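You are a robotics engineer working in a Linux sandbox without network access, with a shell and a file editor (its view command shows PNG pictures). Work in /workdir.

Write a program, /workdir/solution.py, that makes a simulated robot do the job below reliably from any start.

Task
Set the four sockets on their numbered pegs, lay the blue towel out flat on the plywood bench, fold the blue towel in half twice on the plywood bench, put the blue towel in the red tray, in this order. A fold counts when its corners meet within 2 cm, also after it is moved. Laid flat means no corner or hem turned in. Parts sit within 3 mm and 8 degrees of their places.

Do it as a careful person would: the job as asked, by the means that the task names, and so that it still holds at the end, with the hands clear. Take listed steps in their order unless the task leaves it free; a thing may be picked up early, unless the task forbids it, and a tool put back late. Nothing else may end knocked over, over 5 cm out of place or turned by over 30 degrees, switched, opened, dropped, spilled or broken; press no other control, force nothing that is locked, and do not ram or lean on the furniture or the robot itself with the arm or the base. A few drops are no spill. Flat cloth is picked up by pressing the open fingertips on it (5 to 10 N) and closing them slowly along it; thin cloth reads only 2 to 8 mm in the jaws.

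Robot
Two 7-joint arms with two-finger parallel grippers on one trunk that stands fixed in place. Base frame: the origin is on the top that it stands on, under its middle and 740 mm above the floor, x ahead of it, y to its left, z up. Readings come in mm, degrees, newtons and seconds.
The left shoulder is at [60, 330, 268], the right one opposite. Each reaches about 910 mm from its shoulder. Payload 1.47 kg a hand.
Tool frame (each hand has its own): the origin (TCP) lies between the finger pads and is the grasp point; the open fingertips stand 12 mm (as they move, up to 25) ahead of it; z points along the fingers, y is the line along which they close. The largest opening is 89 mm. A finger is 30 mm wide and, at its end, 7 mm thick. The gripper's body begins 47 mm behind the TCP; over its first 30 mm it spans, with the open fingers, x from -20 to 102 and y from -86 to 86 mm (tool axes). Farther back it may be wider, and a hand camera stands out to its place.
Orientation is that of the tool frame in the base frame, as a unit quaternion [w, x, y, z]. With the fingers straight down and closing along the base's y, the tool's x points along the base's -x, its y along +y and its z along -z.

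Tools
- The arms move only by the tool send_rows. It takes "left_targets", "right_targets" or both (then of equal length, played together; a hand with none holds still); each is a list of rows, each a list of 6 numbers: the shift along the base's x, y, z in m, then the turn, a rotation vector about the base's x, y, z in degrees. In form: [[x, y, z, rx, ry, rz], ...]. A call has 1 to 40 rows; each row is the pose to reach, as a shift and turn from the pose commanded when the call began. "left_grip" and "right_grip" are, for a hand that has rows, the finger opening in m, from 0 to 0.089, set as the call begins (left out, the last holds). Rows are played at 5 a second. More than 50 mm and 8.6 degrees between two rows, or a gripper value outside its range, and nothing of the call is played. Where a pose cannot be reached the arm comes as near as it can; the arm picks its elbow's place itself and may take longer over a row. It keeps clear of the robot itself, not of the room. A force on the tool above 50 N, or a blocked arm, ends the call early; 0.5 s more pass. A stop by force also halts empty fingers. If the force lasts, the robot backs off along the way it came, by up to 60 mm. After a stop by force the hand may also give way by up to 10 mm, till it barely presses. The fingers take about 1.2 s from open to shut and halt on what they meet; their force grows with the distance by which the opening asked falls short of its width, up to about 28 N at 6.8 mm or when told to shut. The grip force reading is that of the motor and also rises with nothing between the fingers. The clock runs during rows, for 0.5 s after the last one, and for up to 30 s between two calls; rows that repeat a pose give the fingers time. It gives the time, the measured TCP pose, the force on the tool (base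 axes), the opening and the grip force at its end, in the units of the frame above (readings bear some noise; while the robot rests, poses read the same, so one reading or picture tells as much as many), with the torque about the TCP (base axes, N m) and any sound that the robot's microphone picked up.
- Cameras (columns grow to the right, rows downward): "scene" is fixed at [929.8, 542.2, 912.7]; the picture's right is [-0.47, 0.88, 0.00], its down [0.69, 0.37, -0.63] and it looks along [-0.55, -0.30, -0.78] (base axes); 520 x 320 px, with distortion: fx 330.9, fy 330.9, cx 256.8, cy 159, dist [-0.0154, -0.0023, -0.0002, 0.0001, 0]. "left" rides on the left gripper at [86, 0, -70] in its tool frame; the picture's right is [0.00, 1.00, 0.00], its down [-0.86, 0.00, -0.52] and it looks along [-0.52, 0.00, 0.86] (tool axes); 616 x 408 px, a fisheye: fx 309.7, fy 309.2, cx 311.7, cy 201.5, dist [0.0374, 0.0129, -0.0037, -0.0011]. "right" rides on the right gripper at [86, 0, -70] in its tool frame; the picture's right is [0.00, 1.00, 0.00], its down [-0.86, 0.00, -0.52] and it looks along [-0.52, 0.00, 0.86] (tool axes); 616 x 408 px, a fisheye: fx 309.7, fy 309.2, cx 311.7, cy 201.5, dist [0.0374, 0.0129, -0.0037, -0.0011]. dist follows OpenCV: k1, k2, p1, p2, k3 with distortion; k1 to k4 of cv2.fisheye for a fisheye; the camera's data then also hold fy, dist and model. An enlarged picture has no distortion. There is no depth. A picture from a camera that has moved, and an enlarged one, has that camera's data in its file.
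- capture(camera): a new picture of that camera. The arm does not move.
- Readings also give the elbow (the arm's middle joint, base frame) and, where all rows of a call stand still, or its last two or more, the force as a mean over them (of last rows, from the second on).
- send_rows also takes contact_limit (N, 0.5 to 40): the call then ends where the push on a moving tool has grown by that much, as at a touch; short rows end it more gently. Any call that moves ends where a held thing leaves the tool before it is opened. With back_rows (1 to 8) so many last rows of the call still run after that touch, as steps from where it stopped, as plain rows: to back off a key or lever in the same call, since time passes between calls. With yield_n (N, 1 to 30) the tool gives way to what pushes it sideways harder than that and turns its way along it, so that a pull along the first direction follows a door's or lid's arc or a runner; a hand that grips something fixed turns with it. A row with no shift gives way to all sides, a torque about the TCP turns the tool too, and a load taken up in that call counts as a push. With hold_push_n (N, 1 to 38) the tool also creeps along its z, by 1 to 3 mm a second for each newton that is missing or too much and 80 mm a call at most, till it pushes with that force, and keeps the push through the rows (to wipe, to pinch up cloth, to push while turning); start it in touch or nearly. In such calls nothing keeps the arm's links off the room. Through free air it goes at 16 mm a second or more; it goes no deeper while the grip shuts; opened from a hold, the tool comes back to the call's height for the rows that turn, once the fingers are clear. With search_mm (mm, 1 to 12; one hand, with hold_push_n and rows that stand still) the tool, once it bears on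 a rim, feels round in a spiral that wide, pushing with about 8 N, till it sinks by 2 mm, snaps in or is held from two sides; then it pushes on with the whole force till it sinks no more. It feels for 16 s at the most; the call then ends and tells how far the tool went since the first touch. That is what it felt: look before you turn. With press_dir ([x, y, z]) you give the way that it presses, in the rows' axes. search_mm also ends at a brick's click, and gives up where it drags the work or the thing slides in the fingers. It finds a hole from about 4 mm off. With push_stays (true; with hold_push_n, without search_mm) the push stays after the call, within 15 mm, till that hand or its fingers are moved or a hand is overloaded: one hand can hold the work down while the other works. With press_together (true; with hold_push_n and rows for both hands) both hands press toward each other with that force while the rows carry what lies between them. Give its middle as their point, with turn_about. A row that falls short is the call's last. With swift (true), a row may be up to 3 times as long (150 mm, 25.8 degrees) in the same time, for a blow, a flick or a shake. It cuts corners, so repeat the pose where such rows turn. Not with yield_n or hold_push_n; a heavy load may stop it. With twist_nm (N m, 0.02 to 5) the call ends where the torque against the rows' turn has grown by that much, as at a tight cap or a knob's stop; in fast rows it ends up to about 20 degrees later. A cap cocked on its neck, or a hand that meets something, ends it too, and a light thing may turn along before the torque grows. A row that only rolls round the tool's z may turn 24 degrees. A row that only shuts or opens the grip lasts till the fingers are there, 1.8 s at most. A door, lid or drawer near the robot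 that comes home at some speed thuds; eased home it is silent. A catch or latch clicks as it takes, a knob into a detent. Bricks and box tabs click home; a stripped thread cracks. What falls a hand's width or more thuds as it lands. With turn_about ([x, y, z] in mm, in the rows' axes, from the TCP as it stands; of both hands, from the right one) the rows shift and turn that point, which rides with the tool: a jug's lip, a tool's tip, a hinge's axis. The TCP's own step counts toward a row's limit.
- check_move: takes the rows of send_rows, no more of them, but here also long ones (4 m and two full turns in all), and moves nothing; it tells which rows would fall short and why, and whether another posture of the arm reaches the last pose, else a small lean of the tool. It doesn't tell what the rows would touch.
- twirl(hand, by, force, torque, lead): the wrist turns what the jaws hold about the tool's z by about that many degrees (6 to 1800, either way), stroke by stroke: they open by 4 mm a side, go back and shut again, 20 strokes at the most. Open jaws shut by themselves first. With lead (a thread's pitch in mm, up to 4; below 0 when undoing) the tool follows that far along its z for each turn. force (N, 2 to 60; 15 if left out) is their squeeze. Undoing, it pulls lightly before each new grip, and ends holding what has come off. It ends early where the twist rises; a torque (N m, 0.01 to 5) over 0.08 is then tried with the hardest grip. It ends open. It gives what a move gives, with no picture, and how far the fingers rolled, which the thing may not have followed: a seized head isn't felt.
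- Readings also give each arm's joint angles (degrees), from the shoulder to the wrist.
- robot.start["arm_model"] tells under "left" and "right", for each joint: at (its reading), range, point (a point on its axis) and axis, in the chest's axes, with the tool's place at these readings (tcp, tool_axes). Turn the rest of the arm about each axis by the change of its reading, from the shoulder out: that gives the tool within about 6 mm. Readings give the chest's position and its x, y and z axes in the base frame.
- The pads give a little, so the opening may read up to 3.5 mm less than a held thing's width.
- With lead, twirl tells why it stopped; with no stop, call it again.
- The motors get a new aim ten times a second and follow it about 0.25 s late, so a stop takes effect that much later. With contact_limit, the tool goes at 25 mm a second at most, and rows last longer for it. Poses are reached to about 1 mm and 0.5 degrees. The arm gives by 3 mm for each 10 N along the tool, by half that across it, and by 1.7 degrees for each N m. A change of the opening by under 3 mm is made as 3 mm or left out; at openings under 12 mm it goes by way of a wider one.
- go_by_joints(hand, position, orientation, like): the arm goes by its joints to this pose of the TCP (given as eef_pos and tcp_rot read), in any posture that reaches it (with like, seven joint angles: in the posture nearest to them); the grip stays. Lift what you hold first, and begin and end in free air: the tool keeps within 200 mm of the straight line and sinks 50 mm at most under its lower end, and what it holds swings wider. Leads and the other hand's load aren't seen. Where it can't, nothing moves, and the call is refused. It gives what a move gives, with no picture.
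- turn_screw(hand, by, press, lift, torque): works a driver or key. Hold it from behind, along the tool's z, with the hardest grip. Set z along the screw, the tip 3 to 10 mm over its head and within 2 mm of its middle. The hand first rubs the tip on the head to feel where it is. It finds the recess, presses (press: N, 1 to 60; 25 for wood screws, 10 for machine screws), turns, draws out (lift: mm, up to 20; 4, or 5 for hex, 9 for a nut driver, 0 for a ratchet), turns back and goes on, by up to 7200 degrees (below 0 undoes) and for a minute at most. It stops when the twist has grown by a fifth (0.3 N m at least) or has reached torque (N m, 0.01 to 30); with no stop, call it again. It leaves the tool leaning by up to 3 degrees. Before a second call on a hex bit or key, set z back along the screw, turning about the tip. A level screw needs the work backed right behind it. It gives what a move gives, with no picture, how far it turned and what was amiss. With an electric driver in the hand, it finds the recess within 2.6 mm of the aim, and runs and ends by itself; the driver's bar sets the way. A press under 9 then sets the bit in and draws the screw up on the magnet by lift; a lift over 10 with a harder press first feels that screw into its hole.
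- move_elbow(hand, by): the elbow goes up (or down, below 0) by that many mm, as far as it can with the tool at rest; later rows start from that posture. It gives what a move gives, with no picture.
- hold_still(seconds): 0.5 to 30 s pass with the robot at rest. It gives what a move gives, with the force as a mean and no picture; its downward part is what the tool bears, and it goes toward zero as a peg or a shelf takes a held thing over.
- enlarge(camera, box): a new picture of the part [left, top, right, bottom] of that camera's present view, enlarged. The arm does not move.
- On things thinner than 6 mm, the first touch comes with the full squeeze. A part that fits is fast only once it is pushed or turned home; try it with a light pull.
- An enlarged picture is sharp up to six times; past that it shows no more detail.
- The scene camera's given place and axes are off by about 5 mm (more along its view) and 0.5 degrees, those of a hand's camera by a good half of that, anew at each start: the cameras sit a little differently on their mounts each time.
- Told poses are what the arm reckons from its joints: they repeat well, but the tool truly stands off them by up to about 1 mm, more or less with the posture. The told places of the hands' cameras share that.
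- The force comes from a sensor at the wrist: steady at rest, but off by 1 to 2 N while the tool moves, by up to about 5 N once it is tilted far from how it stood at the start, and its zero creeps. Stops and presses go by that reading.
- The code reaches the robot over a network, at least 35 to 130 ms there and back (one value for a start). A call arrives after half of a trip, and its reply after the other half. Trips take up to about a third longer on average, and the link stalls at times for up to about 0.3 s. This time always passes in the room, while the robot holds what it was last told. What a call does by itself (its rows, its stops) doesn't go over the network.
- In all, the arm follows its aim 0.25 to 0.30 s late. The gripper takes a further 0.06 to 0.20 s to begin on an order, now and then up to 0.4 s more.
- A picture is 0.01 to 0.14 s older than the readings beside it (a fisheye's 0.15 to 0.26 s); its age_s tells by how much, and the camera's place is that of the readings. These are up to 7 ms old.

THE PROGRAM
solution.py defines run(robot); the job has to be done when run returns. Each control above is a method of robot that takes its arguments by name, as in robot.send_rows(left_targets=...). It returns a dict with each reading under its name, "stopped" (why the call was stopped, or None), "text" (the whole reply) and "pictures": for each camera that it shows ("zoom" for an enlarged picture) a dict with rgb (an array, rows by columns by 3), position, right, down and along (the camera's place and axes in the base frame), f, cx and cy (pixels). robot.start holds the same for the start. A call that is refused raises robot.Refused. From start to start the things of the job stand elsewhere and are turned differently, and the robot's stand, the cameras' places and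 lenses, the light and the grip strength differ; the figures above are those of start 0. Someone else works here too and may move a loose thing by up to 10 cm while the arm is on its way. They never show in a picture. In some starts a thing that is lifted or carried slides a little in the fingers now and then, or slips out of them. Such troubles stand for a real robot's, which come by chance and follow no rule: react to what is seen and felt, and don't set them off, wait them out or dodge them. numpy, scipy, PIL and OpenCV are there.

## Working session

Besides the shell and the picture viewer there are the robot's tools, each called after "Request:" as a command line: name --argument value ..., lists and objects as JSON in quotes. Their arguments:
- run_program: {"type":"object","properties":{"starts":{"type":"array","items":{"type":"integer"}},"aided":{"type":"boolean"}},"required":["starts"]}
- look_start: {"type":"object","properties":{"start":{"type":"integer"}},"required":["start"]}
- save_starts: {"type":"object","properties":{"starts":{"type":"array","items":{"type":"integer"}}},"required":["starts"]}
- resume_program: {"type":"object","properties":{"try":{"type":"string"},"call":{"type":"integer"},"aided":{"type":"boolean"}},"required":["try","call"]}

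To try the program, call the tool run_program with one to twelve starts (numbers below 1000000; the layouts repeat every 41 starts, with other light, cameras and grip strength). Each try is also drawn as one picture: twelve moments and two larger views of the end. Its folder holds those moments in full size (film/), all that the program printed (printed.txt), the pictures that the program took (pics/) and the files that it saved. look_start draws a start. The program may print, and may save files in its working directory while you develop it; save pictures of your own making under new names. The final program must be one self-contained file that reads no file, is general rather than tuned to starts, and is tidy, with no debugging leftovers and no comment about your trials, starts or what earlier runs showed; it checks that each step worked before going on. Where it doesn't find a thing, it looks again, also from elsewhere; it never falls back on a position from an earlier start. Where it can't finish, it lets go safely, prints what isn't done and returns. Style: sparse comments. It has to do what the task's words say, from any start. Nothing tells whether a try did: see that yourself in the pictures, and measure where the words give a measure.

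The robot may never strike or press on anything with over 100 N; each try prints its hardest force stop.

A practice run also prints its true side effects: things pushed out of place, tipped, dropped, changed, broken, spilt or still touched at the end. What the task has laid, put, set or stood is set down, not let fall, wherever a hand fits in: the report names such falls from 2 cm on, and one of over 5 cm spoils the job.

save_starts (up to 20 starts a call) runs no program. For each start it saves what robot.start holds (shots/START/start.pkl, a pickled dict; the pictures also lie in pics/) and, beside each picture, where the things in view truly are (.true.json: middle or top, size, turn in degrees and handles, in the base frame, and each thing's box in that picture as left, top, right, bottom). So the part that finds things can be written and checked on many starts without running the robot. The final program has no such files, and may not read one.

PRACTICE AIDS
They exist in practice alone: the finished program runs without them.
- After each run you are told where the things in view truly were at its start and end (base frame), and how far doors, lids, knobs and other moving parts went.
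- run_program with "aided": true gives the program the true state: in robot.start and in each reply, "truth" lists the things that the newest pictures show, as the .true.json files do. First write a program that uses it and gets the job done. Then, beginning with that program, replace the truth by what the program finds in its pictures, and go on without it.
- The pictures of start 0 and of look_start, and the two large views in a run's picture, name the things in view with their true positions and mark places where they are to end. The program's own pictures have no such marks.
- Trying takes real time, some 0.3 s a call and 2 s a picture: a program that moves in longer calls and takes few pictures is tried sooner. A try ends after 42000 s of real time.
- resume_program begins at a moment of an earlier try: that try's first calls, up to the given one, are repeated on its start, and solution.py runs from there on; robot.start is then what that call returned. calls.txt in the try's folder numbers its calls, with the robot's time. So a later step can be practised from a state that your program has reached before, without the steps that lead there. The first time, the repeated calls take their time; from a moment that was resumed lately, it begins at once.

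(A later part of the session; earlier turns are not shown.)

```bash
cd /workdir && cat src/folder.py src/main.py
```

```text
SHARE = 0.38


class TowelFolder:
    def __init__(self, worker):
        self.worker, self.arms, self.eyes, self.bench = worker, worker.arms, worker.eyes, worker.bench
        self.hands = ClothHands(worker)
        self.fold_places, self.loose, self.led = [], None, np.zeros(2)
        self.lays = self.spreads = self.strokes = 0

    def do_all(self):
        self.begin()
        hand, mishaps = None, 0
        for _ in range(30):
            try:
                if hand:
                    self.gather(hand)
                if self.advance(self.look()):
                    return
                hand, mishaps = None, 0
            except Trouble:
                hand, mishaps = self.hands.keep_one(), mishaps + 1
                if not hand or mishaps % 3 == 0:
                    hand = self.hands.let_go()
                if mishaps > 8:
                    break
        raise Trouble("the towel is not " + ("laid out and folded" if self.loose is None else "in the tray"))

    def advance(self, sheet):
        """Checks how the towel lies and takes the next step; a spoilt fold is undone. Tells whether all is done."""
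        if sheet.misfit(LONG / 2, SHORT / 2) > 18:
            self.loose = None
        if self.loose is not None:
            if self.tray.gap(sheet.line).max() < 0:
                return True
            self.stow(sheet)
        elif sheet.faults().max() < np.clip(0.8 + self.lays / 10, 1, 1.5):
            self.fold(sheet)
        elif self.strokes < 3 and sheet.faults().max() < 3:
            self.strokes += 1
            self.hands.flatten(Spot.on_corner(sheet, sheet.tip_near(sheet.corners()[sheet.faults().argmax()], 30), 41, SCOOP))
        elif self.spreads < 4 and self.long_hems(sheet):
            self.spread(sheet)
        else:
            self.gather(*self.hands.take(self.first_holds(sheet)))
        return False

    def begin(self):
        bench, pictures = self.bench, self.worker.survey(VIEWS)
        bench.draw(pictures)
        if not bench.tray.any():
            raise Trouble("the tray was not found")
        self.tray = Tray(pictures, bench.grid.xy(np.argwhere(bench.tray).mean(0)[::-1]))
        self.hands.map_room(self.tray)
        cells = np.argwhere(bench.cloth)[:, ::-1]
        self.near = bench.grid.xy(cells.mean(0)) if len(cells) else self.hands.centre
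        self.axis = toward(90)
        self.plan_folds()

    def overhead(self, xy, z):
        arms, free, options = self.arms, [hand for hand in HANDS if hand not in self.hands.holding], []
        for hand, yaw, pitch in itertools.product(free, range(-180, 180, 15), (16, 30, 44)):
            back = 63 + (pitch - 16) * (z + 70) / 55
            p = pitched(xy - back * toward(yaw), z, arms.easy_yaw(hand, xy, yaw), pitch)
            cost = arms.strain(hand, p) + 6 * (toward(yaw) @ self.axis) ** 2 + dist(arms.aim[hand][:2], xy) / 400
            options.append((cost + (pitch - 16) / 3, hand, p))
        for afresh in (False, True):
            for _, hand, p in cheapest(options, 10):
                if other(hand) in free:
                    self.worker.park(other(hand))
                if afresh or arms.astray(hand):
                    self.worker.park(hand)
                way = [arms.here(hand, z=max(arms.aim[hand][2], TRAVEL)), p]
                if arms.possible({hand: way}):
                    arms.move(hand, *way, grip=OPEN)
                    return self.eyes.look(hand)
        raise Trouble("there is no view of the towel")

    def look(self):
        pictures, xy = [], self.near
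        for _ in range(4):
            pictures.append(self.overhead(xy, 400 if self.loose is None else 270))
            sheet = Sheet(self.bench, pictures, self.near)
            self.near, self.axis = sheet.middle, sheet.axis
            if not len(sheet.hidden):
                break
            xy = (sheet.middle + sheet.hidden[len(sheet.hidden) // 2]) / 2
        return sheet

    def lay(self, shape, drag, sides, onward, last=7):
        place = self.hands.lay(self.hands.lay_places(shape, drag, sides, onward, last))
        self.near, self.axis = place.end - np.mean([t for _, t in shape]) * place.n, toward(place.angle)
        return place.n

    def first_holds(self, sheet):
        """Well inside the outline, since a pinch at a tucked edge would crease it for good."""
        hands, middle = self.hands, sheet.line.mean(0)
        radius = np.clip(250 * (sheet.area / LONG / SHORT - 0.3), 0, 130)
        places = [(max(0, 45 - sheet.depth(xy)) / 2 + abs(dist(xy, middle) - radius) / 10
                   + min(hands.awkward(hand, xy) for hand in HANDS) / 4 + hands.cramped(xy, 60), xy)
                  for xy in Grid(middle, 160, 16).points()[..., :2].reshape(-1, 2) if sheet.depth(xy) > 12]
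        for (cost, xy), turn in itertools.product(cheapest(places, 12), (0, 45, -45, 90)):
            yield from hands.singles(HANDS, Spot.anywhere(xy, heading(sheet.axis) + turn), cost + abs(turn) / 90)

    def hold_diagonal(self, hand):
        """From one hold to two opposite corners. Names the hand that has held longer."""
        hands = self.hands
        for _ in range(4):
            hands.catch(hand)
            hands.level(hand)
            if hands.holding[hand].corner and hands.tauten(520) > 480:
                return hand
            hands.release([hand])
            hand = other(hand)
        raise Trouble("no two corners were found")

    def gather(self, hand):
        """Lays the towel down doubled along a diagonal, and opens it by the long hem of the upper half."""
        hands = self.hands
        self.loose, self.spreads = None, 0

        def onward(place):
            return hands.awkward(other(hand), place(-110 * self.worker.side(hand), 110))

        for attempt in range(6):
            hand = self.hold_diagonal(hand)
            # From the same hold the towel falls as before, so then the other hand's half is the upper one.
            hand = other(hand) if attempt % 2 else hand
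            half = hands.line()[2] / 2 + 25
            hem = self.take_peak(other(hand), self.lay([(half, -15), (120, 220), (-120, 220), (-half, -15)], 50, (1, -1), onward))
            if hem:
                return self.lay_open(hem, True)
        raise Trouble("no corner lies open")

    def take_peak(self, hand, n):
        """This hand lets go and takes the far end of the other's long hem, if that lies open."""
        hands, middle = self.hands, self.hands.line()[0]
        kept = tips_of(self.arms.aim[other(hand)])[:2]
        hands.release([hand])
        guess = middle + 110 * unit(middle - kept) - 150 * n
        picture = self.overhead(guess + 30 * n, 260)
        sheet = Sheet(self.bench, [picture], guess, half=300, step=1.0)
        hems = [hem for hem in sheet.hems(10, 48) if 320 < dist(hem.tip.xy, kept) < 470
                and (middle - hem.tip.xy) @ n > 70 and hem.tip.inward @ n > 0.4]
        hem = max(hems, key=lambda hem: hem.along @ unit(kept - middle), default=None)
        if hem is None or sheet.covered(hem, picture):
            return None
        hands.take(hands.singles([hand], Spot.on_corner(sheet, hem.tip)))
        return hem

    def long_hems(self, sheet):
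        """Cost, hem and two holds for each long hem with a sound corner. A hold keeps well off a doubled corner."""
        hems, options = sheet.hems(13, 56), []
        for hem in hems if sheet.area > 0.5 * LONG * SHORT else ():
            twin = next((h for h in hems if h.along @ hem.along < -0.95 and dist(h.tip.xy, hem.place(LONG - 5, 0)) < 30), None)
            if twin:
                cost = (hem.tip.flaw + twin.tip.flaw + abs(dist(hem.tip.xy, twin.tip.xy) - LONG)) / 3
                options.append((cost, hem, Spot.on_corner(sheet, hem.tip), Spot.on_corner(sheet, twin.tip)))
            elif hem.tip.flaw < 10 and 330 < hem.free < 475:
                far = Spot.on_hem(sheet, hem, min(LONG - 100, hem.free - 50))
                options.append((hem.tip.flaw / 3 + 15 + (LONG - hem.free) / 40, hem, Spot.on_corner(sheet, hem.tip), far))
        return options

    def spread(self, sheet):
        """Lays the towel out from near the two ends of a long hem, best not the one that led last time."""
        hands, ways = self.hands, self.long_hems(sheet)
        self.spreads += 1
        grips = hands.take((cost + more / 2 - 7 * hem.inside @ self.led, grips) for cost, hem, a, b in ways
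                           for spots in ((a, b), (b, a)) for more, grips in hands.pairings(*spots))
        hem, far = next((hem, far) for _, hem, _, far in ways if any(far is spot for _, spot in grips.values()))
        self.lay_open(hem, far.corner)

    def lay_open(self, hem, neatly):
        """The held hem leads, so that it is not turned over."""
        hands = self.hands
        side = -np.sign(across(toward(hands.line()[1])) @ hem.inside)
        hands.hoist(310, 440)
        for hand, spot in hands.holding.items():
            if spot.caught:
                hands.untwist(hand, side * self.worker.side(hand))

        def onward(place):
            return hands.awkward_pair(place(0, -25), place(0, 250)) + hands.awkward_pair(place(190, 235), place(-190, 235)) / 4

        self.led = self.lay([(225, -35), (225, 262), (-225, 262), (-225, -35)], 70, [side], onward, 26 if neatly else 7)
        self.lays, self.strokes = self.lays + 1, 0
        if neatly:
            hands.unpinch(self.led)
        else:
            hands.release(HANDS)

    def overhangs(self, ends, inward, step):
        """Cost and landing for the places along this side of the bench where both folds can be made."""
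        arms, hands, edges = self.arms, self.hands, np.linspace(*ends, int(dist(*ends) / step))
        for edge, skew, keeper in itertools.product(edges, (20, -20, 25, -25, 33, -33, 45, -45), HANDS):
            place, hand = Overhang(edge, inward, skew, keeper), other(keeper)
            if abs(place.angle - 90) > 115 or arms.radius(hand, place.near) > 720:
                continue
            hems = np.linspace(place.near, place.far, 7)
            cost = hands.hemmed_in(np.linspace(hems - 90 * place.n, hems + LONG / 2 * place.n, 7), 45).max()
            if cost < 18:
                cost += abs(skew) / 10 + (max(0, abs(place.angle - 90) - 60) / 20) ** 2
                for h, xy in zip((keeper, keeper, hand), place.holds + place.holds[1:]):
                    cost += hands.toil(h, hands.aloft(h, xy, 8, arms.easy_yaw(h, xy, place.angle, 180)))
                if cost < math.inf:
                    yield cost + min((more + hands.worst(hand, [under[1], over[2], over[-1]])
                                      for more, _, under, over in place.taking(arms)), default=math.inf), place

    def find_edge(self, place):
        """How much farther in the bench's edge lies than was thought."""
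        picture = self.overhead(place.edge + 70 * place.inward, 300)
        line = at(place.edge, 0) + np.outer(np.arange(-120, 121, 4), at(across(place.inward), 0))
        points = line + np.arange(-30, 31)[:, None, None] * at(place.inward, 0)
        wood = picture.sample(points, woody(picture).astype(np.float32)).mean(1)
        return (ndimage.gaussian_filter1d(wood, 2, order=1).argmax() - 30) * place.inward

    def plan_folds(self):
        corners = self.bench.corners
        sides = [(ends, unit(corners.mean(0) - ends.mean(0))) for ends in np.stack([corners, np.roll(corners, -1, 0)], 1)]
        for step in (30, 8):
            for _, place in cheapest((option for side in sides for option in self.overhangs(*side, step)), 1):
                ends = place.edge + self.find_edge(place) + np.outer((-60, 60), across(place.inward))
                self.fold_places = cheapest(self.overhangs(ends, place.inward, 8), 50)
            if self.fold_places:
                return
        raise Trouble("there is no room to fold the towel")

    def twist(self, place, turns):
        """The cost to the last joints of folding there, if the hands are turned so against the line between them."""
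        keeper, yaws = place.keeper, {hand: place.angle + turns[hand] for hand in HANDS}
        return sum((abs(yaw - self.arms.azimuth(hand, xy)) / 100) ** 6 for hand, yaw, xy in (
            (keeper, yaws[keeper], place.holds[0]), (keeper, yaws[keeper] - 180 * place.sense, place.holds[1]),
            (other(keeper), yaws[other(keeper)], place.holds[1])))

    def fold_spots(self, sheet, sides):
        """The ends of the line that best mirrors the corners onto each other, even if the towel is sheared."""
        corners = np.concatenate(sides)
        middles, hems = unit([1, 1, -1, -1] @ corners), unit([1, -1, -1, 1] @ corners)
        line = unit(middles - 0.7 * (middles @ hems) * hems)
        return [Spot.on_side(sheet, ends, corners.mean(0) + SHORT / 2 * way, -way, 90, 19) for ends, way in zip(sides, (line, -line))]

    def fold(self, sheet):
        """Lifts the towel by the line across its middle, lays the two halves down together and folds that across."""
        hands, options = self.hands, []
        for sides in itertools.permutations(sheet.corners().reshape(2, 2, 2)):
            spots = self.fold_spots(sheet, sides)
            for cost, grips in cheapest(hands.pairings(*spots), 40):
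                turns = {hand: p[3] - 90 - wrap(spots[1].inward - 90) for hand, (p, _) in grips.items()}
                options.append((cost + min(more + self.twist(place, turns) for more, place in self.fold_places), grips))
        hands.take(options)
        hands.hoist(LONG / 2 + 23, SHORT - 20)
        place = hands.lay((cost + self.twist(place, hands.turns()), place) for cost, place in self.fold_places)
        place.holds = [tips_of(self.arms.aim[hand])[:2] for hand in (place.keeper, other(place.keeper))]
        self.near, self.axis = (place.end + place.far) / 2, place.out
        hands.release([other(place.keeper)])
        self.find_pairs(place)
        hands.turn_over(place)
        self.axis, self.loose = place.n, unit(place.far - place.end)

    def find_pairs(self, place):
        """Where the doubled towel's corners really are; the jutting ones droop."""
        picture = self.overhead(place.near - 80 * place.out + 30 * place.n, 260)
        near, far = (max(Sheet(self.bench, [picture], self.near, z, 330, 1.0).line, key=lambda xy: xy @ (way - place.n))
                     for z, way in ((-20, place.out), (2, -place.out)))
        if dist(near, place.near) > 25 or dist(far, place.far) > 25:
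            raise Trouble("the first fold does not lie true")
        place.near, place.far = near - 6 * place.inward, far - 2 * place.n

    def find_tray(self):
        tray = Tray([self.overhead(self.tray.middle, 380)], self.tray.middle)
        if tray.sure and max(dist(tray.middle, self.tray.middle), 2 * abs(wrap(tray.yaw - self.tray.yaw, 180))) > 10:
            self.tray = tray
            self.hands.map_room(tray)

    def tray_hand(self):
        return min(HANDS, key=lambda hand: self.hands.awkward(hand, self.tray.middle))

    def stow(self, sheet):
        """Takes the packet by the end with the four corners, so that they stay together, and draws it down into the tray."""
        self.find_tray()
        arms, hands, hand = self.arms, self.hands, self.tray_hand()
        corners = sheet.corners()
        k = np.argmax(corners @ self.loose)
        ends = corners[[k, 3 - k]]
        inward = unit(corners.mean(0) - ends.mean(0))
        sense = np.sign((ends[0] - ends[1]) @ across(-inward))
        spot = Spot.on_side(sheet, ends, [1 - SHARE, SHARE] @ ends, inward, 0, BITE - SCOOP / 2, SCOOP)
        hang = LONG / 2 - BITE + 8

        def ways(p):
            """Cost, direction and way points of laying it along the tray, the held end leading."""
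            for n in (toward(self.tray.yaw), -toward(self.tray.yaw)):
                yaw = arms.easy_yaw(hand, self.tray.middle, p[3] + heading(n) - heading(-inward))
                end = self.tray.middle + 70 * n + (0.5 - SHARE) * SHORT / 2 * sense * across(n)
                down = [hands.aloft(hand, end - back * n, z + 6, yaw) for back, z in hands.descent(hang, 40, 4)]
                yield hands.worst(hand, down), n, down

        hands.take((cost + min(way[0] for way in ways(p)), {hand: (p, spot)}) for cost, p in hands.pinches(hand, spot))
        p = arms.aim[hand]
        for _, n, down in cheapest(ways(p)):
            over = [raised(shifted(p, 30 * inward), 100), raised(shifted(p, 120 * inward), hang + 65), raised(down[0], 40)]
            if arms.possible({hand: over + down}):
                arms.move(hand, *over, speed=130)
                arms.wait(1)
                hands.check_hold()
                arms.move(hand, *down, speed=100)
                self.near, self.axis, self.loose = self.tray.middle, n, n + sense * across(n)
                hands.pat_down(hand, [10 * n + (SHARE * SHORT / 2 - 22) * sense * across(n)])
                return
        raise Trouble("the tray is out of reach")
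def run(robot):
    worker = Worker(robot)
    steps = [("setting the sockets on their pegs", SocketSetter(worker).set_all),
             ("laying out, folding and stowing the towel", TowelFolder(worker).do_all)]
    try:
        while steps:
            steps[0][1]()
            del steps[0]
    except Trouble as trouble:
        print(f"Not done: {'; '.join(name for name, _ in steps)} ({trouble}).")
    for hand in HANDS:
        with contextlib.suppress(Trouble):
            worker.park(hand)
```

```bash
cd /workdir && cat src/cloth.py src/bench.py src/eyes.py
```

```text
LONG, SHORT = 450.0, 292.0
TRAY = np.array([310.0, 240.0])


class Tip:
    """A corner of an outline, from the stretch of outline round it."""

    def __init__(self, line, index):
        self.xy = line[index]
        self.ways = [line.take(index + sense * np.arange(240), 0, mode="wrap") for sense in (1, -1)]
        arms = [way[4:31] for way in self.ways]
        self.sides = [unit(arm[-8:].mean(0) - arm[:8].mean(0)) for arm in arms]
        self.inward = unit(self.sides[0] + self.sides[1])
        self.angle = (heading(self.sides[1]) - heading(self.sides[0])) % 360
        self.flaw = abs(self.angle - 90) / 4 + max(
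            np.abs((arm - self.xy) @ across(side)).max() for arm, side in zip(arms, self.sides))


class Hem:
    """One side of a square corner, as far as it is seen to run straight."""

    def __init__(self, tip, side):
        self.tip, self.way = tip, tip.ways[side]
        k = 25
        while k < 228 and unit(self.way[k + 10] - self.way[k]) @ unit(self.way[k] - tip.xy) > 0.87:
            k += 1
        self.along, self.free = unit(self.way[k] - tip.xy), dist(self.way[k + 3], tip.xy)
        self.inside = across(self.along) * (1 - 2 * side)

    def place(self, along, inside):
        return self.tip.xy + along * self.along + inside * self.inside

    def shadow(self, picture):
        """How plainly a dark line runs on where the hem leaves the outline, as it does over a lower layer."""
        along, inside = np.meshgrid(self.free + np.arange(6, 90, 1.5), np.arange(-13, 14), indexing="ij")
        points = np.dstack([self.place(along[..., None], inside[..., None]), np.full(along.shape, 3)])
        light = ndimage.gaussian_filter(np.log(picture.sample(points, picture.light.sum(2)) + 1), (3, 1.3))
        cloth = ndimage.minimum_filter(picture.sample(points, clothy(picture).astype(np.uint8)), 5)
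        dip = np.clip((light[:, :-14] + light[:, 14:]) / 2 - light[:, 7:-7], -0.06, 0.06)
        return (dip * cloth[:, :-14] * cloth[:, 14:]).mean(0).max()

    def spot(self, along):
        """Just inside the hem, this far from the corner."""
        return self.way[np.argmin(abs((self.way[:int(self.free / 2) + 8] - self.tip.xy) @ self.along - along))] + 16 * self.inside


class Sheet:
    """The towel's outline as seen from above, counter-clockwise in steps of 2 mm."""

    def __init__(self, bench, pictures, near, z=2.0, half=480, step=2.0):
        grid = Grid(near, half, step)
        points = grid.points(z)
        blue, best = np.zeros(grid.shape, np.float32), np.zeros(grid.shape)
        for picture in pictures:
            cloth = clothy(picture)
            clear = (cloth | woody(picture) | dyed(picture, 0)).astype(np.uint8)
            clear = cv2.morphologyEx(clear, cv2.MORPH_CLOSE, np.ones((7, 7)))
            clear[:235 if picture.model == "fisheye" else None] = 1
            weight = (picture.sample(points, clear.astype(np.float32)) > 0.99) / np.linalg.norm(points - picture.pos, axis=2)
            blue = np.where(weight > best, picture.sample(points, cloth.astype(np.float32)), blue)
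            best = np.maximum(best, weight)
        mask = (blue > 0.5) & ~bench.lookup(bench.wall, points)
        mask = cv2.morphologyEx(mask.astype(np.uint8), cv2.MORPH_CLOSE, np.ones((3, 3)))
        contours = cv2.findContours(mask, cv2.RETR_EXTERNAL, cv2.CHAIN_APPROX_NONE)[0]
        contours = [c for c in contours if cv2.contourArea(c) * step ** 2 > 1200 and bench.lookup(bench.top, grid.xy(c)).any()]
        if not contours:
            raise Trouble("the towel is not in sight")
        contour = max(contours, key=cv2.contourArea)[::-1, 0]
        self.grid, self.unseen = grid, ndimage.binary_dilation(best == 0, np.ones((5, 5)), border_value=1)
        self.hidden = grid.xy(contour[self.unseen[contour[:, 1], contour[:, 0]]])
        line = ndimage.gaussian_filter1d(grid.xy(contour), 1.0, axis=0, mode="wrap")
        line = np.r_[line, line[:1]]
        run = np.r_[0, np.cumsum(np.linalg.norm(np.diff(line, axis=0), axis=1))]
        self.line = np.column_stack([np.interp(np.arange(0, run[-1], 2), run, v) for v in line.T])
        self.polygon = self.line.astype(np.float32)
        self.area = cv2.contourArea(self.polygon)
        box = cv2.boxPoints(cv2.minAreaRect(self.polygon)).astype(float)
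        self.box = box if dist(box[0], box[1]) > dist(box[1], box[2]) else np.roll(box, 1, 0)
        self.middle, self.axis = box.mean(0), unit(self.box[1] - self.box[0])

        a, b = (np.roll(self.line, k, 0) - self.line for k in (-14, 14))
        angles = (np.arctan2(b[:, 1], b[:, 0]) - np.arctan2(a[:, 1], a[:, 0])) % (2 * math.pi)
        sharp = (angles == ndimage.minimum_filter1d(angles, 21, mode="wrap")) & (angles < 2.45)
        self.tips = [Tip(self.line, i) for i in np.flatnonzero(sharp)]

    def depth(self, xy):
        """How far inside the outline a point lies."""
        return cv2.pointPolygonTest(self.polygon, (float(xy[0]), float(xy[1])), True)

    def nearest(self, xy):
        return self.line[np.argmin(np.linalg.norm(self.line - xy, axis=1))]

    def tip_near(self, xy, within):
        tip = min(self.tips, key=lambda t: dist(t.xy, xy), default=None)
        if tip is None or dist(tip.xy, xy) > within:
            raise Trouble("the towel does not lie as expected")
        return tip

    def slide(self, seen, *places):
        """By how much the outline round these places lies elsewhere in a later view."""
        near = (spatial.distance.cdist(self.line, places).min(1) < 70) & ~seen.grid.lookup(seen.unseen, self.line)
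        if near.sum() < 10:
            raise Trouble("the towel does not lie as expected")
        points, tree = self.line[near], spatial.cKDTree(seen.line)
        shift = np.zeros(2)
        for _ in range(40):
            gaps, nearest = tree.query(points + shift)
            shift += np.average(seen.line[nearest] - points - shift, 0, 1 / (8 + gaps))
        if np.median(gaps) > 4 or np.linalg.norm(shift) > 30:
            raise Trouble("the towel does not lie as expected")
        return shift

    def hems(self, flaw, free):
        """Those that run from sound, plainly seen corners."""
        tips = [tip for tip in self.tips if tip.flaw < flaw and all(dist(tip.xy, xy) > 10 for xy in self.hidden)]
        return [hem for hem in (Hem(tip, side) for tip in tips for side in (0, 1)) if hem.free > free]

    def covered(self, hem, picture):
        """Whether another hem crosses over this one."""
        return any(dist(h.place(h.free, 0), hem.place(hem.free, 0)) < 30 and h.shadow(picture) > max(0.012, hem.shadow(picture))
                   for h in self.hems(25, 25))

    def corners(self):
        """The points of the outline that reach farthest into the corners of its box."""
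        ways = [unit(unit(c - self.box[i - 1]) + unit(c - self.box[i - 3])) for i, c in enumerate(self.box)]
        return np.array([self.line[np.argmax(self.line @ way)] for way in ways])

    def frame(self, length, width):
        """The corners of the rectangle of this size that fits best, minding stray corners little."""
        seen, weights = self.corners() @ [1, 1j], np.ones(4)
        ideal = (np.array([-1, 1, 1, -1]) * length + 1j * np.array([-1, -1, 1, 1]) * width) / 2
        for _ in range(20):
            shape = ideal - np.average(ideal, weights=weights)
            turn = (weights * seen * shape.conj()).sum()
            fit = np.average(seen, weights=weights) + shape * turn / abs(turn)
            weights = 1 / (abs(fit - seen) + 4)
        return np.column_stack([fit.real, fit.imag])

    def misfit(self, length, width):
        """By how much the outline departs from a rectangle of this size."""
        frame = self.frame(length, width)
        local = (self.line - frame.mean(0)) @ np.array([unit(frame[1] - frame[0]), unit(frame[3] - frame[0])]).T
        rim = (abs(local) - [length / 2, width / 2]).max(1)
        return float(max(np.linalg.norm(frame - self.corners(), axis=1).max(), abs(rim).max()))

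    def faults(self):
        """For each corner of the open towel, how far it is from lying flat: up to 1 passes."""
        corners = self.corners()
        short = [LONG - 8, SHORT - 6] * 2 - np.linalg.norm(np.roll(corners, -1, 0) - corners, axis=1)
        rim = np.abs([cv2.pointPolygonTest(np.float32(corners), xy.tolist(), True) for xy in self.line])
        gaps = spatial.distance.cdist(corners, self.line)
        flaws = np.array([Tip(self.line, i).flaw for i in gaps.argmin(1)])
        dents = [rim[gaps.argmin(0) == k].max(initial=0) for k in range(4)]
        return np.max([np.maximum(short, np.roll(short, 1)), dents, 1.2 * flaws], 0) / 13 + flaws / 100


class Sight:
    """The line of sight to a hanging corner, and the slopes of its two edges."""

    def __init__(self, picture, mask, tip):
        self.eye, self.ray = picture.pos, unit(tip - picture.pos)
        self.right = at(unit(across(self.ray)), 0)
        self.up = np.cross(self.ray, self.right)
        angles = np.radians(np.arange(-80, 81, 2))
        ring = tip + 22 * (np.outer(np.sin(angles), self.right) + np.outer(np.cos(angles), self.up))
        covered = angles[picture.sample(ring[None], mask)[0] > 0]
        self.slopes = covered[[0, -1]] if len(covered) else np.zeros(2)

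    def short(self, tip):
        """Seen edge on, a corner ends too soon."""
        return (self.eye - tip) @ self.up

    def misfit(self, tip):
        short = self.short(tip)
        return [(self.eye - tip) @ self.right / (2 + max(0, short) / 3), short / (9 if short > 0 else 1.5)]


def low_points(picture, near):
    """The lowest points of the towel that hangs near this place, seen from a little below."""
    blue = cv2.GaussianBlur(picture.tint @ np.float32([-1, 1]), (0, 0), 1)
    dark = -np.log((cv2.GaussianBlur(picture.light[..., 0], (0, 0), 0.7) + 3) / 100)
    likely = (blue + 0.4 * dark > 0.65) & (blue > 0.6)
    likely[240:, abs(np.arange(picture.w) - picture.c[0]) > 95] = False
    core = ndimage.binary_opening(likely & (blue > 0.8), np.ones((3, 3)))
    mask = ndimage.binary_dilation(core, iterations=60, mask=likely).astype(np.uint8)
    upright = Grid((0, picture.pos[2] + 135), (180, 130), 1).points()
    points = at(near, 0) + upright[..., :1] * at(across(unit(picture.pos[:2] - near)), 0) + upright[..., 1:2] * UP
    labels = ndimage.label(picture.sample(points, mask))[0]
    body = labels == 1 + np.argmax(np.bincount(labels.ravel(), minlength=2)[1:])
    if body.sum() < 500 or body[0].any():
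        return []
    bottom = np.where(body.any(0), body.argmax(0), 999)
    lows, count = ndimage.label((bottom == ndimage.minimum_filter1d(bottom, 31)) & (bottom < bottom.min() + 35))
    columns = [int(np.median(np.flatnonzero(lows == k + 1))) for k in range(count)]
    return [Sight(picture, mask, points[bottom[u], u]) for u in sorted(columns, key=lambda u: bottom[u])[:3]]


class Tail:
    """The square corner that best explains some sights: its tip, a point just inside it and the heading of its plane."""

    def __init__(self, views, near):
        def fit(sights):
            def misfit(tip):
                return np.r_[np.ravel([s.misfit(tip) for s in sights]), (tip[:2] - near[:2]) / 80]

            return optimize.least_squares(misfit, near, loss="soft_l1"), sights

        found, sights = min(map(fit, itertools.product(*views)), key=lambda f: f[0].cost + f[0].x[2] / 15)
        self.tip, self.doubt = found.x, found.cost
        tilts = range(-40, 41, 8)
        guesses = np.array(list(itertools.product(range(0, 180, 5), tilts, tilts, (29, 37, 45))))
        turns, half = Rotation.from_euler("ZXY", guesses[:, :3], degrees=True), np.radians(guesses[:, 3])
        hems = np.array([turns.apply(np.c_[side * np.sin(half), 0 * half, np.cos(half)]) for side in (1, -1)])
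        cost = (((guesses[:, 1:] - [0, 0, 45]) / [15, 15, 8]) ** 2).sum(1)
        for s in sights:
            slopes = np.sort(np.arctan2(hems @ s.right, hems @ s.up), axis=0).T
            errors = slopes - (s.slopes if s.short(self.tip) < 6 else slopes.mean(1, keepdims=True))
            cost += 3 * np.log1p((errors / 0.2) ** 2).sum(1)
        best = np.argmin(cost)
        self.plane, self.hold = guesses[best, 0], self.tip + 19 * unit(hems[:, best].sum(0))
        self.guess, self.cost = guesses[best], cost[best]


class Tray:
    """The rectangle that best parts red from plywood."""

    def __init__(self, pictures, near):
        grid = Grid(near, 360, 3)
        red = sum(p.sample(grid.points(24), dyed(p, 0).astype(np.float32) - woody(p)) for p in pictures)
        offsets = Grid((0, 0), 225, 3).points()[..., :2]
        best = -math.inf
        for yaw in range(0, 180, 2):
            self.middle, self.yaw = np.zeros(2), yaw
            gap = self.gap(offsets)
            score = cv2.filter2D(red, -1, -np.sign(gap) * np.where(abs(gap) < 20, 1, 0.2 * (gap < 0)))
            if score.max() > best:
                best, found = score.max(), (grid.xy(np.unravel_index(score.argmax(), score.shape)[::-1]), yaw)
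        self.middle, self.yaw = found
        self.sure = best > 1500

    def gap(self, xy):
        """How far outside the rim these points lie."""
        e = toward(self.yaw)
        return (abs((xy - self.middle) @ np.array([e, across(e)]).T) - TRAY / 2).max(-1)
WALL_TOP, RIM_TOP = 100.0, 30.0


class Bench:
    """What is known to stand on the bench, as seen from above."""

    def __init__(self):
        self.grid = Grid((350, 0), (750, 1000), 5)
        self.lookup = self.grid.lookup
        self.rail, self.sockets = None, {}

    def votes(self, pictures, kind, z):
        """In how many pictures each cell at height z is of that kind."""
        points, total = self.grid.points(z), 0
        for picture in pictures:
            steep = np.linalg.norm(points[..., :2] - picture.pos[:2], axis=2) < 1.9 * (picture.pos[2] - z)
            total = total + steep * picture.sample(points, kind(picture).astype(np.float32))
        return total

    def draw(self, pictures):
        wood = self.votes(pictures, woody, 0) > 0.6
        self.wood = ndimage.binary_opening(wood, np.ones((3, 3)))
        labels = ndimage.label(self.wood)[0]
        self.wood = (np.bincount(labels.ravel()) > 400)[labels] & self.wood
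        box = cv2.boxPoints(cv2.minAreaRect(cv2.findNonZero(self.wood.astype(np.uint8))))
        self.top = cv2.fillConvexPoly(np.zeros(wood.shape, np.uint8), box.round().astype(np.int32), 1) > 0
        self.corners = self.grid.xy(box)
        self.wall = self.backboard(pictures)
        self.cloth = self.largest((self.votes(pictures, clothy, 10) > 0.6) & ~wood)
        self.tray = self.largest((self.votes(pictures, lambda p: dyed(p, 0), 15) > 0.6) & ~wood)
        self.relief = ndimage.grey_dilation(np.maximum(WALL_TOP * self.wall, RIM_TOP * self.tray), 3)

    def backboard(self, pictures):
        """All that lies beyond the side on which blue paint stands."""
        def blue(side):
            line = np.linspace(at(side[0], 50), at(side[1], 50), 60)[None]
            seen = np.concatenate([p.sample(line, p.tint)[p.shows(line)] @ [-1, 1] > 0.7 for p in pictures])
            return (seen.sum() + 1) / (len(seen) + 2)

        a, b = max(zip(self.corners, np.roll(self.corners, -1, 0)), key=blue)
        return (self.grid.points()[..., :2] - a) @ unit(a + b - 2 * self.corners.mean(0)) > -10

    def largest(self, mask):
        """The largest broad patch that lies within the plywood's outline."""
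        labels = ndimage.label(ndimage.binary_opening(mask & self.top, np.ones((5, 5))))[0]
        return ndimage.binary_fill_holes(labels == 1 + np.argmax(np.bincount(labels.ravel(), minlength=2)[1:]))

    def height(self, xy, without=None, margin=2.0, cloth=55.0):
        top = np.maximum(self.lookup(self.relief, xy), RAIL_TOP * (self.rail.gap(xy) < margin))
        top = np.maximum(top, cloth * self.lookup(self.cloth, xy))
        discs = [(self.rail.peg(k), 7, PEG_TOP) for k in range(4)] + [(np.zeros(2), 50, 125)]
        for k, socket in self.sockets.items():
            if k != without:
                z = socket.middle[2] + (LENGTH / 2 if abs(socket.axis[2]) > 0.85 else socket.radius)
                discs += [(socket.middle[:2] + d * socket.axis[:2], socket.radius + 0.5, z) for d in (-14, 0, 14)]
        centres, radii, heights = (np.array(v) for v in zip(*discs))
        inside = ((xy[..., None, :] - centres) ** 2).sum(-1) < (radii + margin) ** 2
        return np.maximum(top, (inside * heights).max(-1))

    def candidates(self, pictures, k):
        """Where the k-th socket may be, likeliest first."""
        spots = []
        ring = 38 * np.array([toward(a) for a in range(0, 360, 20)])
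        for picture in pictures:
            for xy, area, _ in marks(picture, k, 10):
                if (dist(xy, self.rail.tag(k)) > 16 and self.lookup(self.wood, xy + ring).mean() > 0.25
                        and not self.lookup(self.tray | self.wall, xy)):
                    weight = min(area, 150) * (0.1 if self.lookup(self.cloth, xy) else 1)
                    spots.append((xy - 0.6 * RADII[k] * unit(picture.pos[:2] - xy), weight))
        found = []
        while spots:
            support = [sum(w for b, w in spots if dist(a, b) < 20) for a, _ in spots]
            middle = spots[int(np.argmax(support))][0]
            near = [spot for spot in spots if dist(spot[0], middle) < 20]
            found.append(np.average([xy for xy, _ in near], 0, [w for _, w in near]))
            spots = [spot for spot in spots if dist(spot[0], middle) > 35]
        return found

    def clearing(self, k, near):
        """Open places on the bench, roomy and close ones first."""
        cells = self.grid.points()[::6, ::6, :2].reshape(-1, 2)
        filled = ndimage.binary_closing(self.wood, np.ones((11, 11)))
        room = self.lookup(ndimage.distance_transform_edt(filled) * self.grid.step, cells)
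        room = np.minimum(room, self.rail.gap(cells))
        for j, socket in self.sockets.items():
            if j != k:
                room = np.minimum(room, np.linalg.norm(cells - socket.middle[:2], axis=1) - 20)
        worth = 5 * np.minimum(room, 80) - np.linalg.norm(cells - near, axis=1) - 5 * np.maximum(130 - cells[:, 0], 0)
        places = []
        for i in np.argsort(-worth):
            if room[i] > 45 and len(places) < 6 and all(dist(cells[i], p) > 70 for p in places):
                places.append(cells[i])
        return places
CAMERA_AT = np.array([86.3, 0.0, -69.1])
CAMERA_AXES = np.array([[0.0, 1.0, 0.0], [-0.8559, 0.0, -0.5172], [-0.5172, 0.0, 0.8559]])
# Outline of an open finger as the hand's camera sees it: from, to, inward (tool axes).
FINGER_EDGES = (((-11.2, 44.4, 11.3), (9.7, 44.4, 11.3), (0, 0, -1)),
                ((-14.2, 44.4, 8.3), (-14.2, 44.4, -18.7), (1, 0, 0)),
                ((16.4, 47.5, 9.8), (16.4, 49.5, 9.8), (0, 0, -1)),
                ((16.4, 50.9, 7.8), (16.4, 50.9, -0.2), (0, -1, 0)))


def tint(rgb):
    """Red and blue against green, on a log scale, so that shade drops out."""
    logs = np.log(np.asarray(rgb, np.float32) + 6)
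    return logs[..., ::2] - logs[..., 1:2]


def wood_colour(pictures):
    """The commonest yellowish colour of the top that the robot stands on."""
    spots = Grid((150, 0), (130, 260), 6).points()
    pixels = np.concatenate([p.sample(spots, cv2.blur(p.rgb, (3, 3)))[p.shows(spots)] for p in pictures])
    pixels = pixels[(pixels.max(1) > 50) & (tint(pixels)[:, 1] < -0.2)]
    tints = tint(pixels)
    middle = np.median(tints, 0)
    for radius in (0.15, 0.1, 0.08):
        near = np.linalg.norm(tints - middle, axis=1) < radius
        middle = np.median(tints[near], 0)
    return np.median(pixels[near], 0)


def mount_error(pictures):
    """How the camera sits on its mount, from the outline of the open fingers."""
    view = pictures[0].placed(CAMERA_AT, CAMERA_AXES)
    image = -60 * np.log(np.mean([p.rgb.max(2) for p in pictures], 0).astype(np.float32) + 10)
    points, along, inward = [], [], []
    for mirror, (a, b, into) in itertools.product(np.array([[1.0, 1, 1], [1, -1, 1]]), FINGER_EDGES):
        points += list(np.linspace(a, b, 7) * mirror)
        along += [unit(np.subtract(b, a)) * mirror] * 7
        inward += [into * mirror] * 7
    points, along, inward = map(np.array, (points, along, inward))
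    error = np.zeros(4)
    for span in (8, 6, 3, 1.5, 1):
        found, normal, step = edge_hits(view.nudged(error), image, points, along, inward, span)

        def misfit(e):
            return ((view.nudged(e).project(points) - found) * normal).sum(1) * (step > 2)

        error = optimize.least_squares(misfit, error, loss="cauchy", f_scale=max(span / 3, 0.4)).x
    return error


class Eyes:
    """Pictures from the hands, with the mount corrected and the colours taken relative to the plywood."""

    def __init__(self, arms):
        self.arms = arms
        self.error, self.wood, self.lens = {}, {}, {}

    def take(self, hand, box=None):
        if self.arms.moving:
            self.arms.wait(0.5)
        robot = self.arms.robot
        reply = robot.capture(camera=hand) if box is None else robot.enlarge(camera=hand, box=box)
        return Picture(self.arms.note(reply)["pictures"][hand if box is None else "zoom"])

    def learn(self, hand, pictures):
        self.error[hand] = mount_error(pictures)
        self.wood[hand] = wood_colour(pictures)
        self.lens[hand] = pictures[0]

    def develop(self, hand, picture):
        picture = picture.nudged(self.error[hand])
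        smooth = cv2.GaussianBlur(picture.rgb.astype(np.float32), (0, 0), 0.7)
        picture.light = picture.rgb * (100 / self.wood[hand]).astype(np.float32)
        picture.tint = tint(smooth) - tint(self.wood[hand])
        return picture

    def look(self, hand):
        return self.develop(hand, self.take(hand))

    def zoom(self, hand, point, half):
        rot = self.arms.rot(hand)
        view = self.lens[hand].placed(self.arms.pos(hand) + rot.apply(CAMERA_AT), rot.apply(CAMERA_AXES))
        reach = min(max(52, half * view.f[0] / dist(point, view.pos)), 200)
        u, v = np.clip(view.nudged(self.error[hand]).project(point), reach, [view.w - reach, view.h - reach])
        return self.develop(hand, self.take(hand, [int(k) for k in (u - reach, v - reach, u + reach, v + reach)]))
```

```bash
cd /workdir && cat src/dbg.py src/dbg2.py exp/e30.py exp/e63.py exp/full.py exp/e42.py sum.py; cat b.sh; nproc; free -g
```

```text
import pickle, time
np.set_printoptions(suppress=True, precision=1, linewidth=250)
_n = [0]
_log = open("log.txt", "a")
def log(*a):
    print(*a, file=_log, flush=True)
def keep(name, obj):
    _n[0] += 1
    if isinstance(obj, Picture):
        obj = obj.data
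    pickle.dump(obj, open(f"{_n[0]:03d}_{name}.pkl", "wb"))
def truth(A, word):
    return [t for t in A.now.get("truth", []) if word in t["name"]]
def brief(A, hand, tag=""):
    log(tag, hand[0], "t", A.now["t"], A.pos(hand), A.aim[hand][3:].round(), "F", A.force(hand), "w", A.width(hand), A.now[hand+"_grip_force"], "q", A.joints(hand).round().astype(int), "ez", A.now[hand+"_elbow"][2])
def towel_truth(A, tag=""):
    for t in truth(A, "towel"):
        log(tag, "towel", np.array(t["own_corners"]).astype(int).tolist(), t["lies_open"], t["top_z"])
def snap(A, centre=(380, 120, 50), half=330, name="s"):
    if not hasattr(A, "scene0"):
        A.scene0 = Picture(A.robot.start["pictures"]["scene"]) if "scene" in A.robot.start.get("pictures", {}) else Picture(A.robot.capture(camera="scene")["pictures"]["scene"])
    p = A.scene0
    uv = p.project(np.array(centre, float)); r = half * p.f[0] / dist(centre, p.pos)
    z = A.note(A.robot.enlarge(camera="scene", box=[int(k) for k in (max(0, uv[0]-r), max(0, uv[1]-r), min(p.w, uv[0]+r), min(p.h, uv[1]+r))]))
    towel_truth(A, name)
    return z
def corners(A):
    return np.array(truth(A, "towel")[0]["own_corners"])
def bench_xy(A, u, v):
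    b = [t for t in A.robot.start["truth"] if "bench" in t["name"]][0]
    e = toward(b["yaw"])
    return np.array(b["top"][:2]) + u*e + v*across(e)
_take = Eyes.take
def _keep_take(self, hand, box=None):
    P = _take(self, hand, box); A = self.arms
    if hand == "scene":
        keep("scene", dict(P.data, truth=A.now.get("truth"), hand=hand, t=A.now["t"], error=self.error.get(hand), wood=self.wood.get(hand))); return P
    keep(hand + ("_zoom" if box else ""), dict(P.data, truth=A.now.get("truth"), tcp=A.pos(hand), aim=A.aim[hand].copy(), hand=hand, width=A.width(hand), t=A.now["t"], error=self.error.get(hand), wood=self.wood.get(hand)))
    return P
Eyes.take = _keep_take
def _fmt(v):
    if isinstance(v, Socket): return f"S{v.k}({v.foot.round(1)} tilt {v.tilt:.1f} yaw {v.yaw():.1f})"
    if isinstance(v, Rail): return f"Rail({v.middle.round(1)} {v.yaw:.1f} {v.lift:.1f})"
    if isinstance(v, (Picture,)): return "P"
    if isinstance(v, np.ndarray): return str(v.round(1)) if v.size < 13 else "arr"
    if isinstance(v, (list, tuple)): return "(" + ", ".join(_fmt(x) for x in v[:8]) + ")"
    if isinstance(v, dict): return "{" + ", ".join(f"{k}: {_fmt(x)}" for k, x in v.items()) + "}"
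    if isinstance(v, float): return f"{v:.2f}"
    return str(v)[:110] if isinstance(v, (str, int, bool, np.generic, type(None))) else type(v).__name__
_A = []
def trace(cls, *names, args=True):
    for name in names:
        def wrap_(f, name=name):
            def g(*a, **k):
                t0 = time.process_time()
                r = f(*a, **k)
                log(f"[{_A[0].now['t'] if _A else 0} #{_n[0]} cpu{time.process_time()-t0:.1f}] {name}", _fmt(a[1:]) if args else "", "->", _fmt(r))
                return r
            return g
        f = cls.__dict__[name]
        setattr(cls, name, staticmethod(wrap_(f.__func__)) if isinstance(f, staticmethod) else wrap_(f))
_init = Arms.__init__
def _init2(self, robot):
    _A.append(self); _init(self, robot)
    self.robot = _Spy(robot)
_why = [""]
class _Spy:
    def __init__(self, robot): self._r = robot
    def __getattr__(self, k): return getattr(self._r, k)
    def check_move(self, **k):
        r = self._r.check_move(**k); t = r["text"]; _why[0] = t[t.find("(") + 1:][:70].replace("\n", " "); return r
Arms.__init__ = _init2
_send = Arms.send
def _send2(self, tracks, grips=None, **o):
    r = _send(self, tracks, grips, **o)
    if r or o or grips:
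        for h in tracks: brief(self, h, f"   {'HALT ' + r[:150] if r else ''} {grips or ''} {o or ''}")
    for h in tracks:
        if self.now[h + "_elbow"][2] < 330: log("LOW ELBOW", h, self.now[h + "_elbow"], self.joints(h))
    return r
Arms.send = _send2
_possible = Arms.possible
def _possible2(self, ways):
    r = _possible(self, ways)
    if not r: log("   impossible", {h: _fmt(w[-1]) for h, w in ways.items()}, _why[0])
    return r
Arms.possible = _possible2
trace(SocketSetter, "choose", "held", "look_from", "locate")
trace(Socket, "find"); trace(Rail, "refined", args=False)
def gaps(A, tag=""):
    if not truth(A, "towel"): return
    C = corners(A); log(tag, "T", C.astype(int).tolist(), truth(A, "towel")[0]["lies_open"], truth(A, "towel")[0]["top_z"], "01,23,03,12,02,13:", [round(dist(C[i], C[j])) for i, j in ((0, 1), (2, 3), (0, 3), (1, 2), (0, 2), (1, 3))])
_f0 = _fmt
def _fmt(v):
    if isinstance(v, Tip): return f"Tip({v.xy.round()} a{v.angle:.0f} f{v.flaw:.0f})"
    if isinstance(v, Sheet): return f"Sheet(area {v.area / 1314:.1f} box {dist(*v.box[:2]):.0f}x{dist(*v.box[1:3]):.0f} hid {len(v.hidden)} {' '.join(_fmt(t)[3:] for t in v.tips)})"
    if isinstance(v, Hem): return f"Hem({v.tip.xy.round()} {heading(v.along):.0f} free {v.free:.0f})"
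    if isinstance(v, Overhang): return f"Over({v.keeper} skew {v.skew} edge {v.edge.round()} near {v.near.round()} far {v.far.round()})"
    if isinstance(v, Landing): return f"Land({v.end.round()} {v.angle} n {v.n.round(1)})"
    if isinstance(v, Tray): return f"Tray({v.middle.round()} {v.yaw} {v.sure})"
    return _f0(v)
_look = TowelFolder.look
def _look2(self):
    s = _look(self); log(f"[{self.arms.now['t']} #{_n[0]}] LOOK", _fmt(s), "misfit", [round(s.misfit(*d)) for d in ((450, 292), (292, 225), (225, 146))], "faults", s.faults().round(1)); gaps(self.arms); return s
TowelFolder.look = _look2
_tray = Tray.__init__
def _tray2(self, *a):
    _tray(self, *a); log("TRAY", _fmt(self), [(t["top"], t["yaw"]) for t in truth(_A[0], "tray") if "top" in t])
Tray.__init__ = _tray2
SNAP = [True]
def _snapper(cls, name, z=80):
    f = cls.__dict__[name]
    def g(self, *a, **k):
        r = f(self, *a, **k)
        if SNAP[0]: snap(self.arms, (*self.centre, z), 380)
        return r
    setattr(cls, name, g)
trace(ClothHands, "lay", "take", "hoist", args=False); trace(Arms, "unwind")
_ov = TowelFolder.overhead
def _ov2(self, xy, z):
    r = _ov(self, xy, z)
    if z == 260: log(f"[{self.arms.now['t']} #{_n[0]} cpu0] peek"); gaps(self.arms, "   PEEK")
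    return r
TowelFolder.overhead = _ov2
import os
def start_towel(robot, plan=True):
    W = Worker(robot); B = W.bench; F = TowelFolder(W)
    for h in HANDS: W.arms.withdraw(h, 120)
    W.arms.note(robot.capture(camera="scene"))
    b = [t for t in W.arms.now["truth"] if "bench" in t["name"]][0]; e = toward(b["yaw"])
    cam = robot.capture(camera="scene")["pictures"]["scene"]["position"]
    name = "/workdir/tmp/state_%d_%d_%d.pkl" % tuple(cam)
    B.rail = Rail(np.array(b["top"][:2]) - 402 * e - 140 * across(e), b["yaw"] + 90)
    B.sockets = {k: Socket(k, at(B.rail.peg(k), 12)) for k in range(4)}
    if os.path.exists(name):
        bench, eyes, lens, tray = pickle.load(open(name, "rb"))
        B.__dict__.update(bench); W.eyes.error, W.eyes.wood = eyes; W.eyes.lens = {h: Picture(d) for h, d in lens.items()}
        F.tray = Tray.__new__(Tray); F.tray.__dict__.update(tray); F.hands.map_room(F.tray)
        C = corners(W.arms)[:, :2]; F.near, F.axis = C.mean(0), toward(90)
        if plan: F.plan_folds()
        return F
    F.begin()
    pickle.dump(({k: v for k, v in B.__dict__.items() if isinstance(v, np.ndarray)}, (W.eyes.error, W.eyes.wood), {h: p.data for h, p in W.eyes.lens.items()}, F.tray.__dict__), open(name, "wb"))
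    return F
def raw(A, hand, half=45, point=None):
    rot = A.rot(hand); q = rot.inv().apply((tips_of(A.aim[hand]) if point is None else point) - A.pos(hand)) - CAMERA_AT
    c = CAMERA_AXES @ q; r = math.hypot(*c[:2]); uv = c[:2] / r * math.atan2(r, c[2]) * 312 + [310, 202]; k = min(200, max(52, half * 310 / np.linalg.norm(q)))
    uv = np.clip(uv, k, [616 - k, 408 - k])
    if A.moving: A.wait(0.5)
    A.note(A.robot.enlarge(camera=hand, box=[int(v) for v in (uv[0] - k, uv[1] - k, uv[0] + k, uv[1] + k)]))
def quick(robot):
    W = Worker(robot); H = ClothHands(W); return W.arms, H
def _step(cls, *names):
    for name in names:
        def w(f, name=name):
            def g(self, *a, **k):
                log(f"[{self.arms.now['t']} #{_n[0]}] STEP {name}")
                try:
                    return f(self, *a, **k)
                except Trouble as e:
                    log(f"[{self.arms.now['t']} #{_n[0]}] TROUBLE in {name}: {e}"); raise
            return g
        setattr(cls, name, w(cls.__dict__[name]))
_step(TowelFolder, "gather", "take_peak", "spread", "fold", "stow"); _step(ClothHands, "catch", "unpinch", "flatten")
def _watch(cls, *names):
    for name in names:
        def w(f, name=name):
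            def g(self, *a, **k):
                try:
                    return f(self, *a, **k)
                except Trouble as e:
                    log(f"[{self.arms.now['t']} #{_n[0]}] TROUBLE in {name}: {e}"); raise
            return g
        setattr(cls, name, w(cls.__dict__[name]))
_watch(TowelFolder, "look"); _watch(ClothHands, "take"); _watch(SocketSetter, "step")
_look3 = TowelFolder.look
def _look4(self):
    if self.arms.now["t"] > TMAX: raise SystemError("late")
    return _look3(self)
TowelFolder.look = _look4
TMAX = 9999
_ho = ClothHands.hoist
def _ho2(self, *a, **k):
    r = _ho(self, *a, **k); A = self.arms; snap(A, (*self.line()[0], a[0] / 2), 280); gaps(A, "   HANG"); return r
ClothHands.hoist = _ho2
def _after(cls, name, z=30, half=260):
    f = cls.__dict__[name]
    def g(self, *a, **k):
        try:
            return f(self, *a, **k)
        finally:
            A = self.arms; snap(A, (*corners(A).mean(0)[:2], z) if truth(A, "towel") else (380, 0, z), half); gaps(A, "   " + name)
    setattr(cls, name, g)
_after(ClothHands, "turn_over"); _after(TowelFolder, "find_pairs")
_fp = TowelFolder.find_pairs
def _fp2(self, place):
    log("   pairs planned", place.near, place.far); _fp(self, place); log("   pairs found", place.near, place.far)
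TowelFolder.find_pairs = _fp2
trace(TowelFolder, "find_edge")
_g0 = gaps
_P = []
def gaps(A, tag=""):
    _g0(A, tag)
    if truth(A, "towel"):
        C = corners(A)[:, :2]; c = np.array(truth(A, "towel")[0]["centre"][:2])
        if dist(C[0], C[2]) < 70 and _P:
            s = _P[0].sense; n = toward(heading(c - C.mean(0)) + s * 33); out = -s * across(n)
            log("   REL (out,n) nearUp nearLow farLow farUp", ((C[_P[1]] - C.mean(0)) @ np.array([out, n]).T).round().astype(int).tolist(), "MAX", round(spatial.distance.pdist(corners(A)).max()))
_fp3 = TowelFolder.find_pairs
def _fp4(self, place):
    _fp3(self, place); C = corners(self.arms); far = sorted(np.argsort(C[:, :2] @ place.out)[:2], key=lambda i: C[i, 2]); order = [3 - far[1], 3 - far[0], far[0], far[1]]
    _P[:] = [place, order]; B = np.array([place.out, place.n]).T
    log("   REL once near", ((C[order[:2], :2] - place.near) @ B).round().tolist(), "far", ((C[order[2:], :2] - place.far) @ B).round().tolist())
TowelFolder.find_pairs = _fp4
TMAX = 720
def run(robot):
    W = Worker(robot)
    try:
        SocketSetter(W).set_all()
        log(f"[{W.arms.now['t']} #{_n[0]}] STEP sockets done")
        TowelFolder(W).do_all()
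        log("STEP DONE")
    except (Trouble, SystemError) as e:
        log("TROUBLE end", e); print("TROUBLE", e)
    log("END", W.arms.now["t"])
def run(robot):
    F = start_towel(robot); A = F.arms
    for k in range(6):
        if F.advance(F.look()): break
import sys,re,glob
# sum.py run-prefix : one line per run of the steps and looks
for d in sorted(sum((glob.glob(f'runs/{a}*') for a in sys.argv[1:]),[])):
    out=[]; L=open(d+'/log.txt').read().split('\n')
    for i,l in enumerate(L):
        m=re.search(r'#(\d+)\] LOOK Sheet\(area ([\d.]+).*misfit \[(\d+), (\d+), (\d+)\]',l)
        if m:
            g=re.search(r'\]\] ([\d.]+) ([\d.]+) 01.*\[(.*)\]',L[i+1]); mis=min(map(int,m.groups()[2:]))
            gs=[int(x) for x in g.group(3).split(',')] if g else []
            out.append(f"#{m.group(1)}:{float(m.group(2)):.0f}%"+(f"/f{max(map(float,l.split('faults')[1].strip(' []').split()))}" if float(m.group(2))>85 and 'faults' in l else f"/m{mis}" if mis<30 else "")+(f"/g{[x for x in gs if x<70]}".replace(' ','') if mis<22 and any(x<70 for x in gs) else ""))
        elif 'STEP' in l:
            s=l.split('STEP ')[1]
            if not out or out[-1]!=s: out.append(s if 'sockets' not in s else 'S@'+l[1:].split('.')[0])
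        elif 'TROUBLE' in l:
            s='!'+l.split('TROUBLE')[1].split(':',1)[-1].strip().replace('the towel','T')[:48]+'!'
            if not out or out[-1]!=s: out.append(s)
        elif l.startswith('END'): out.append(l)
    print(d[5:], ' '.join(out).replace('catch take_peak','M').replace('gather ','G'))
#!/bin/bash
cd /workdir; ./mk.sh src/base.py src/arms.py src/edges.py src/eyes.py src/things.py src/bench.py src/sockets.py "$@"
2
               total        used        free      shared  buff/cache   available
Mem:               3           0           3           0           0           3
Swap:              0           0           0
```

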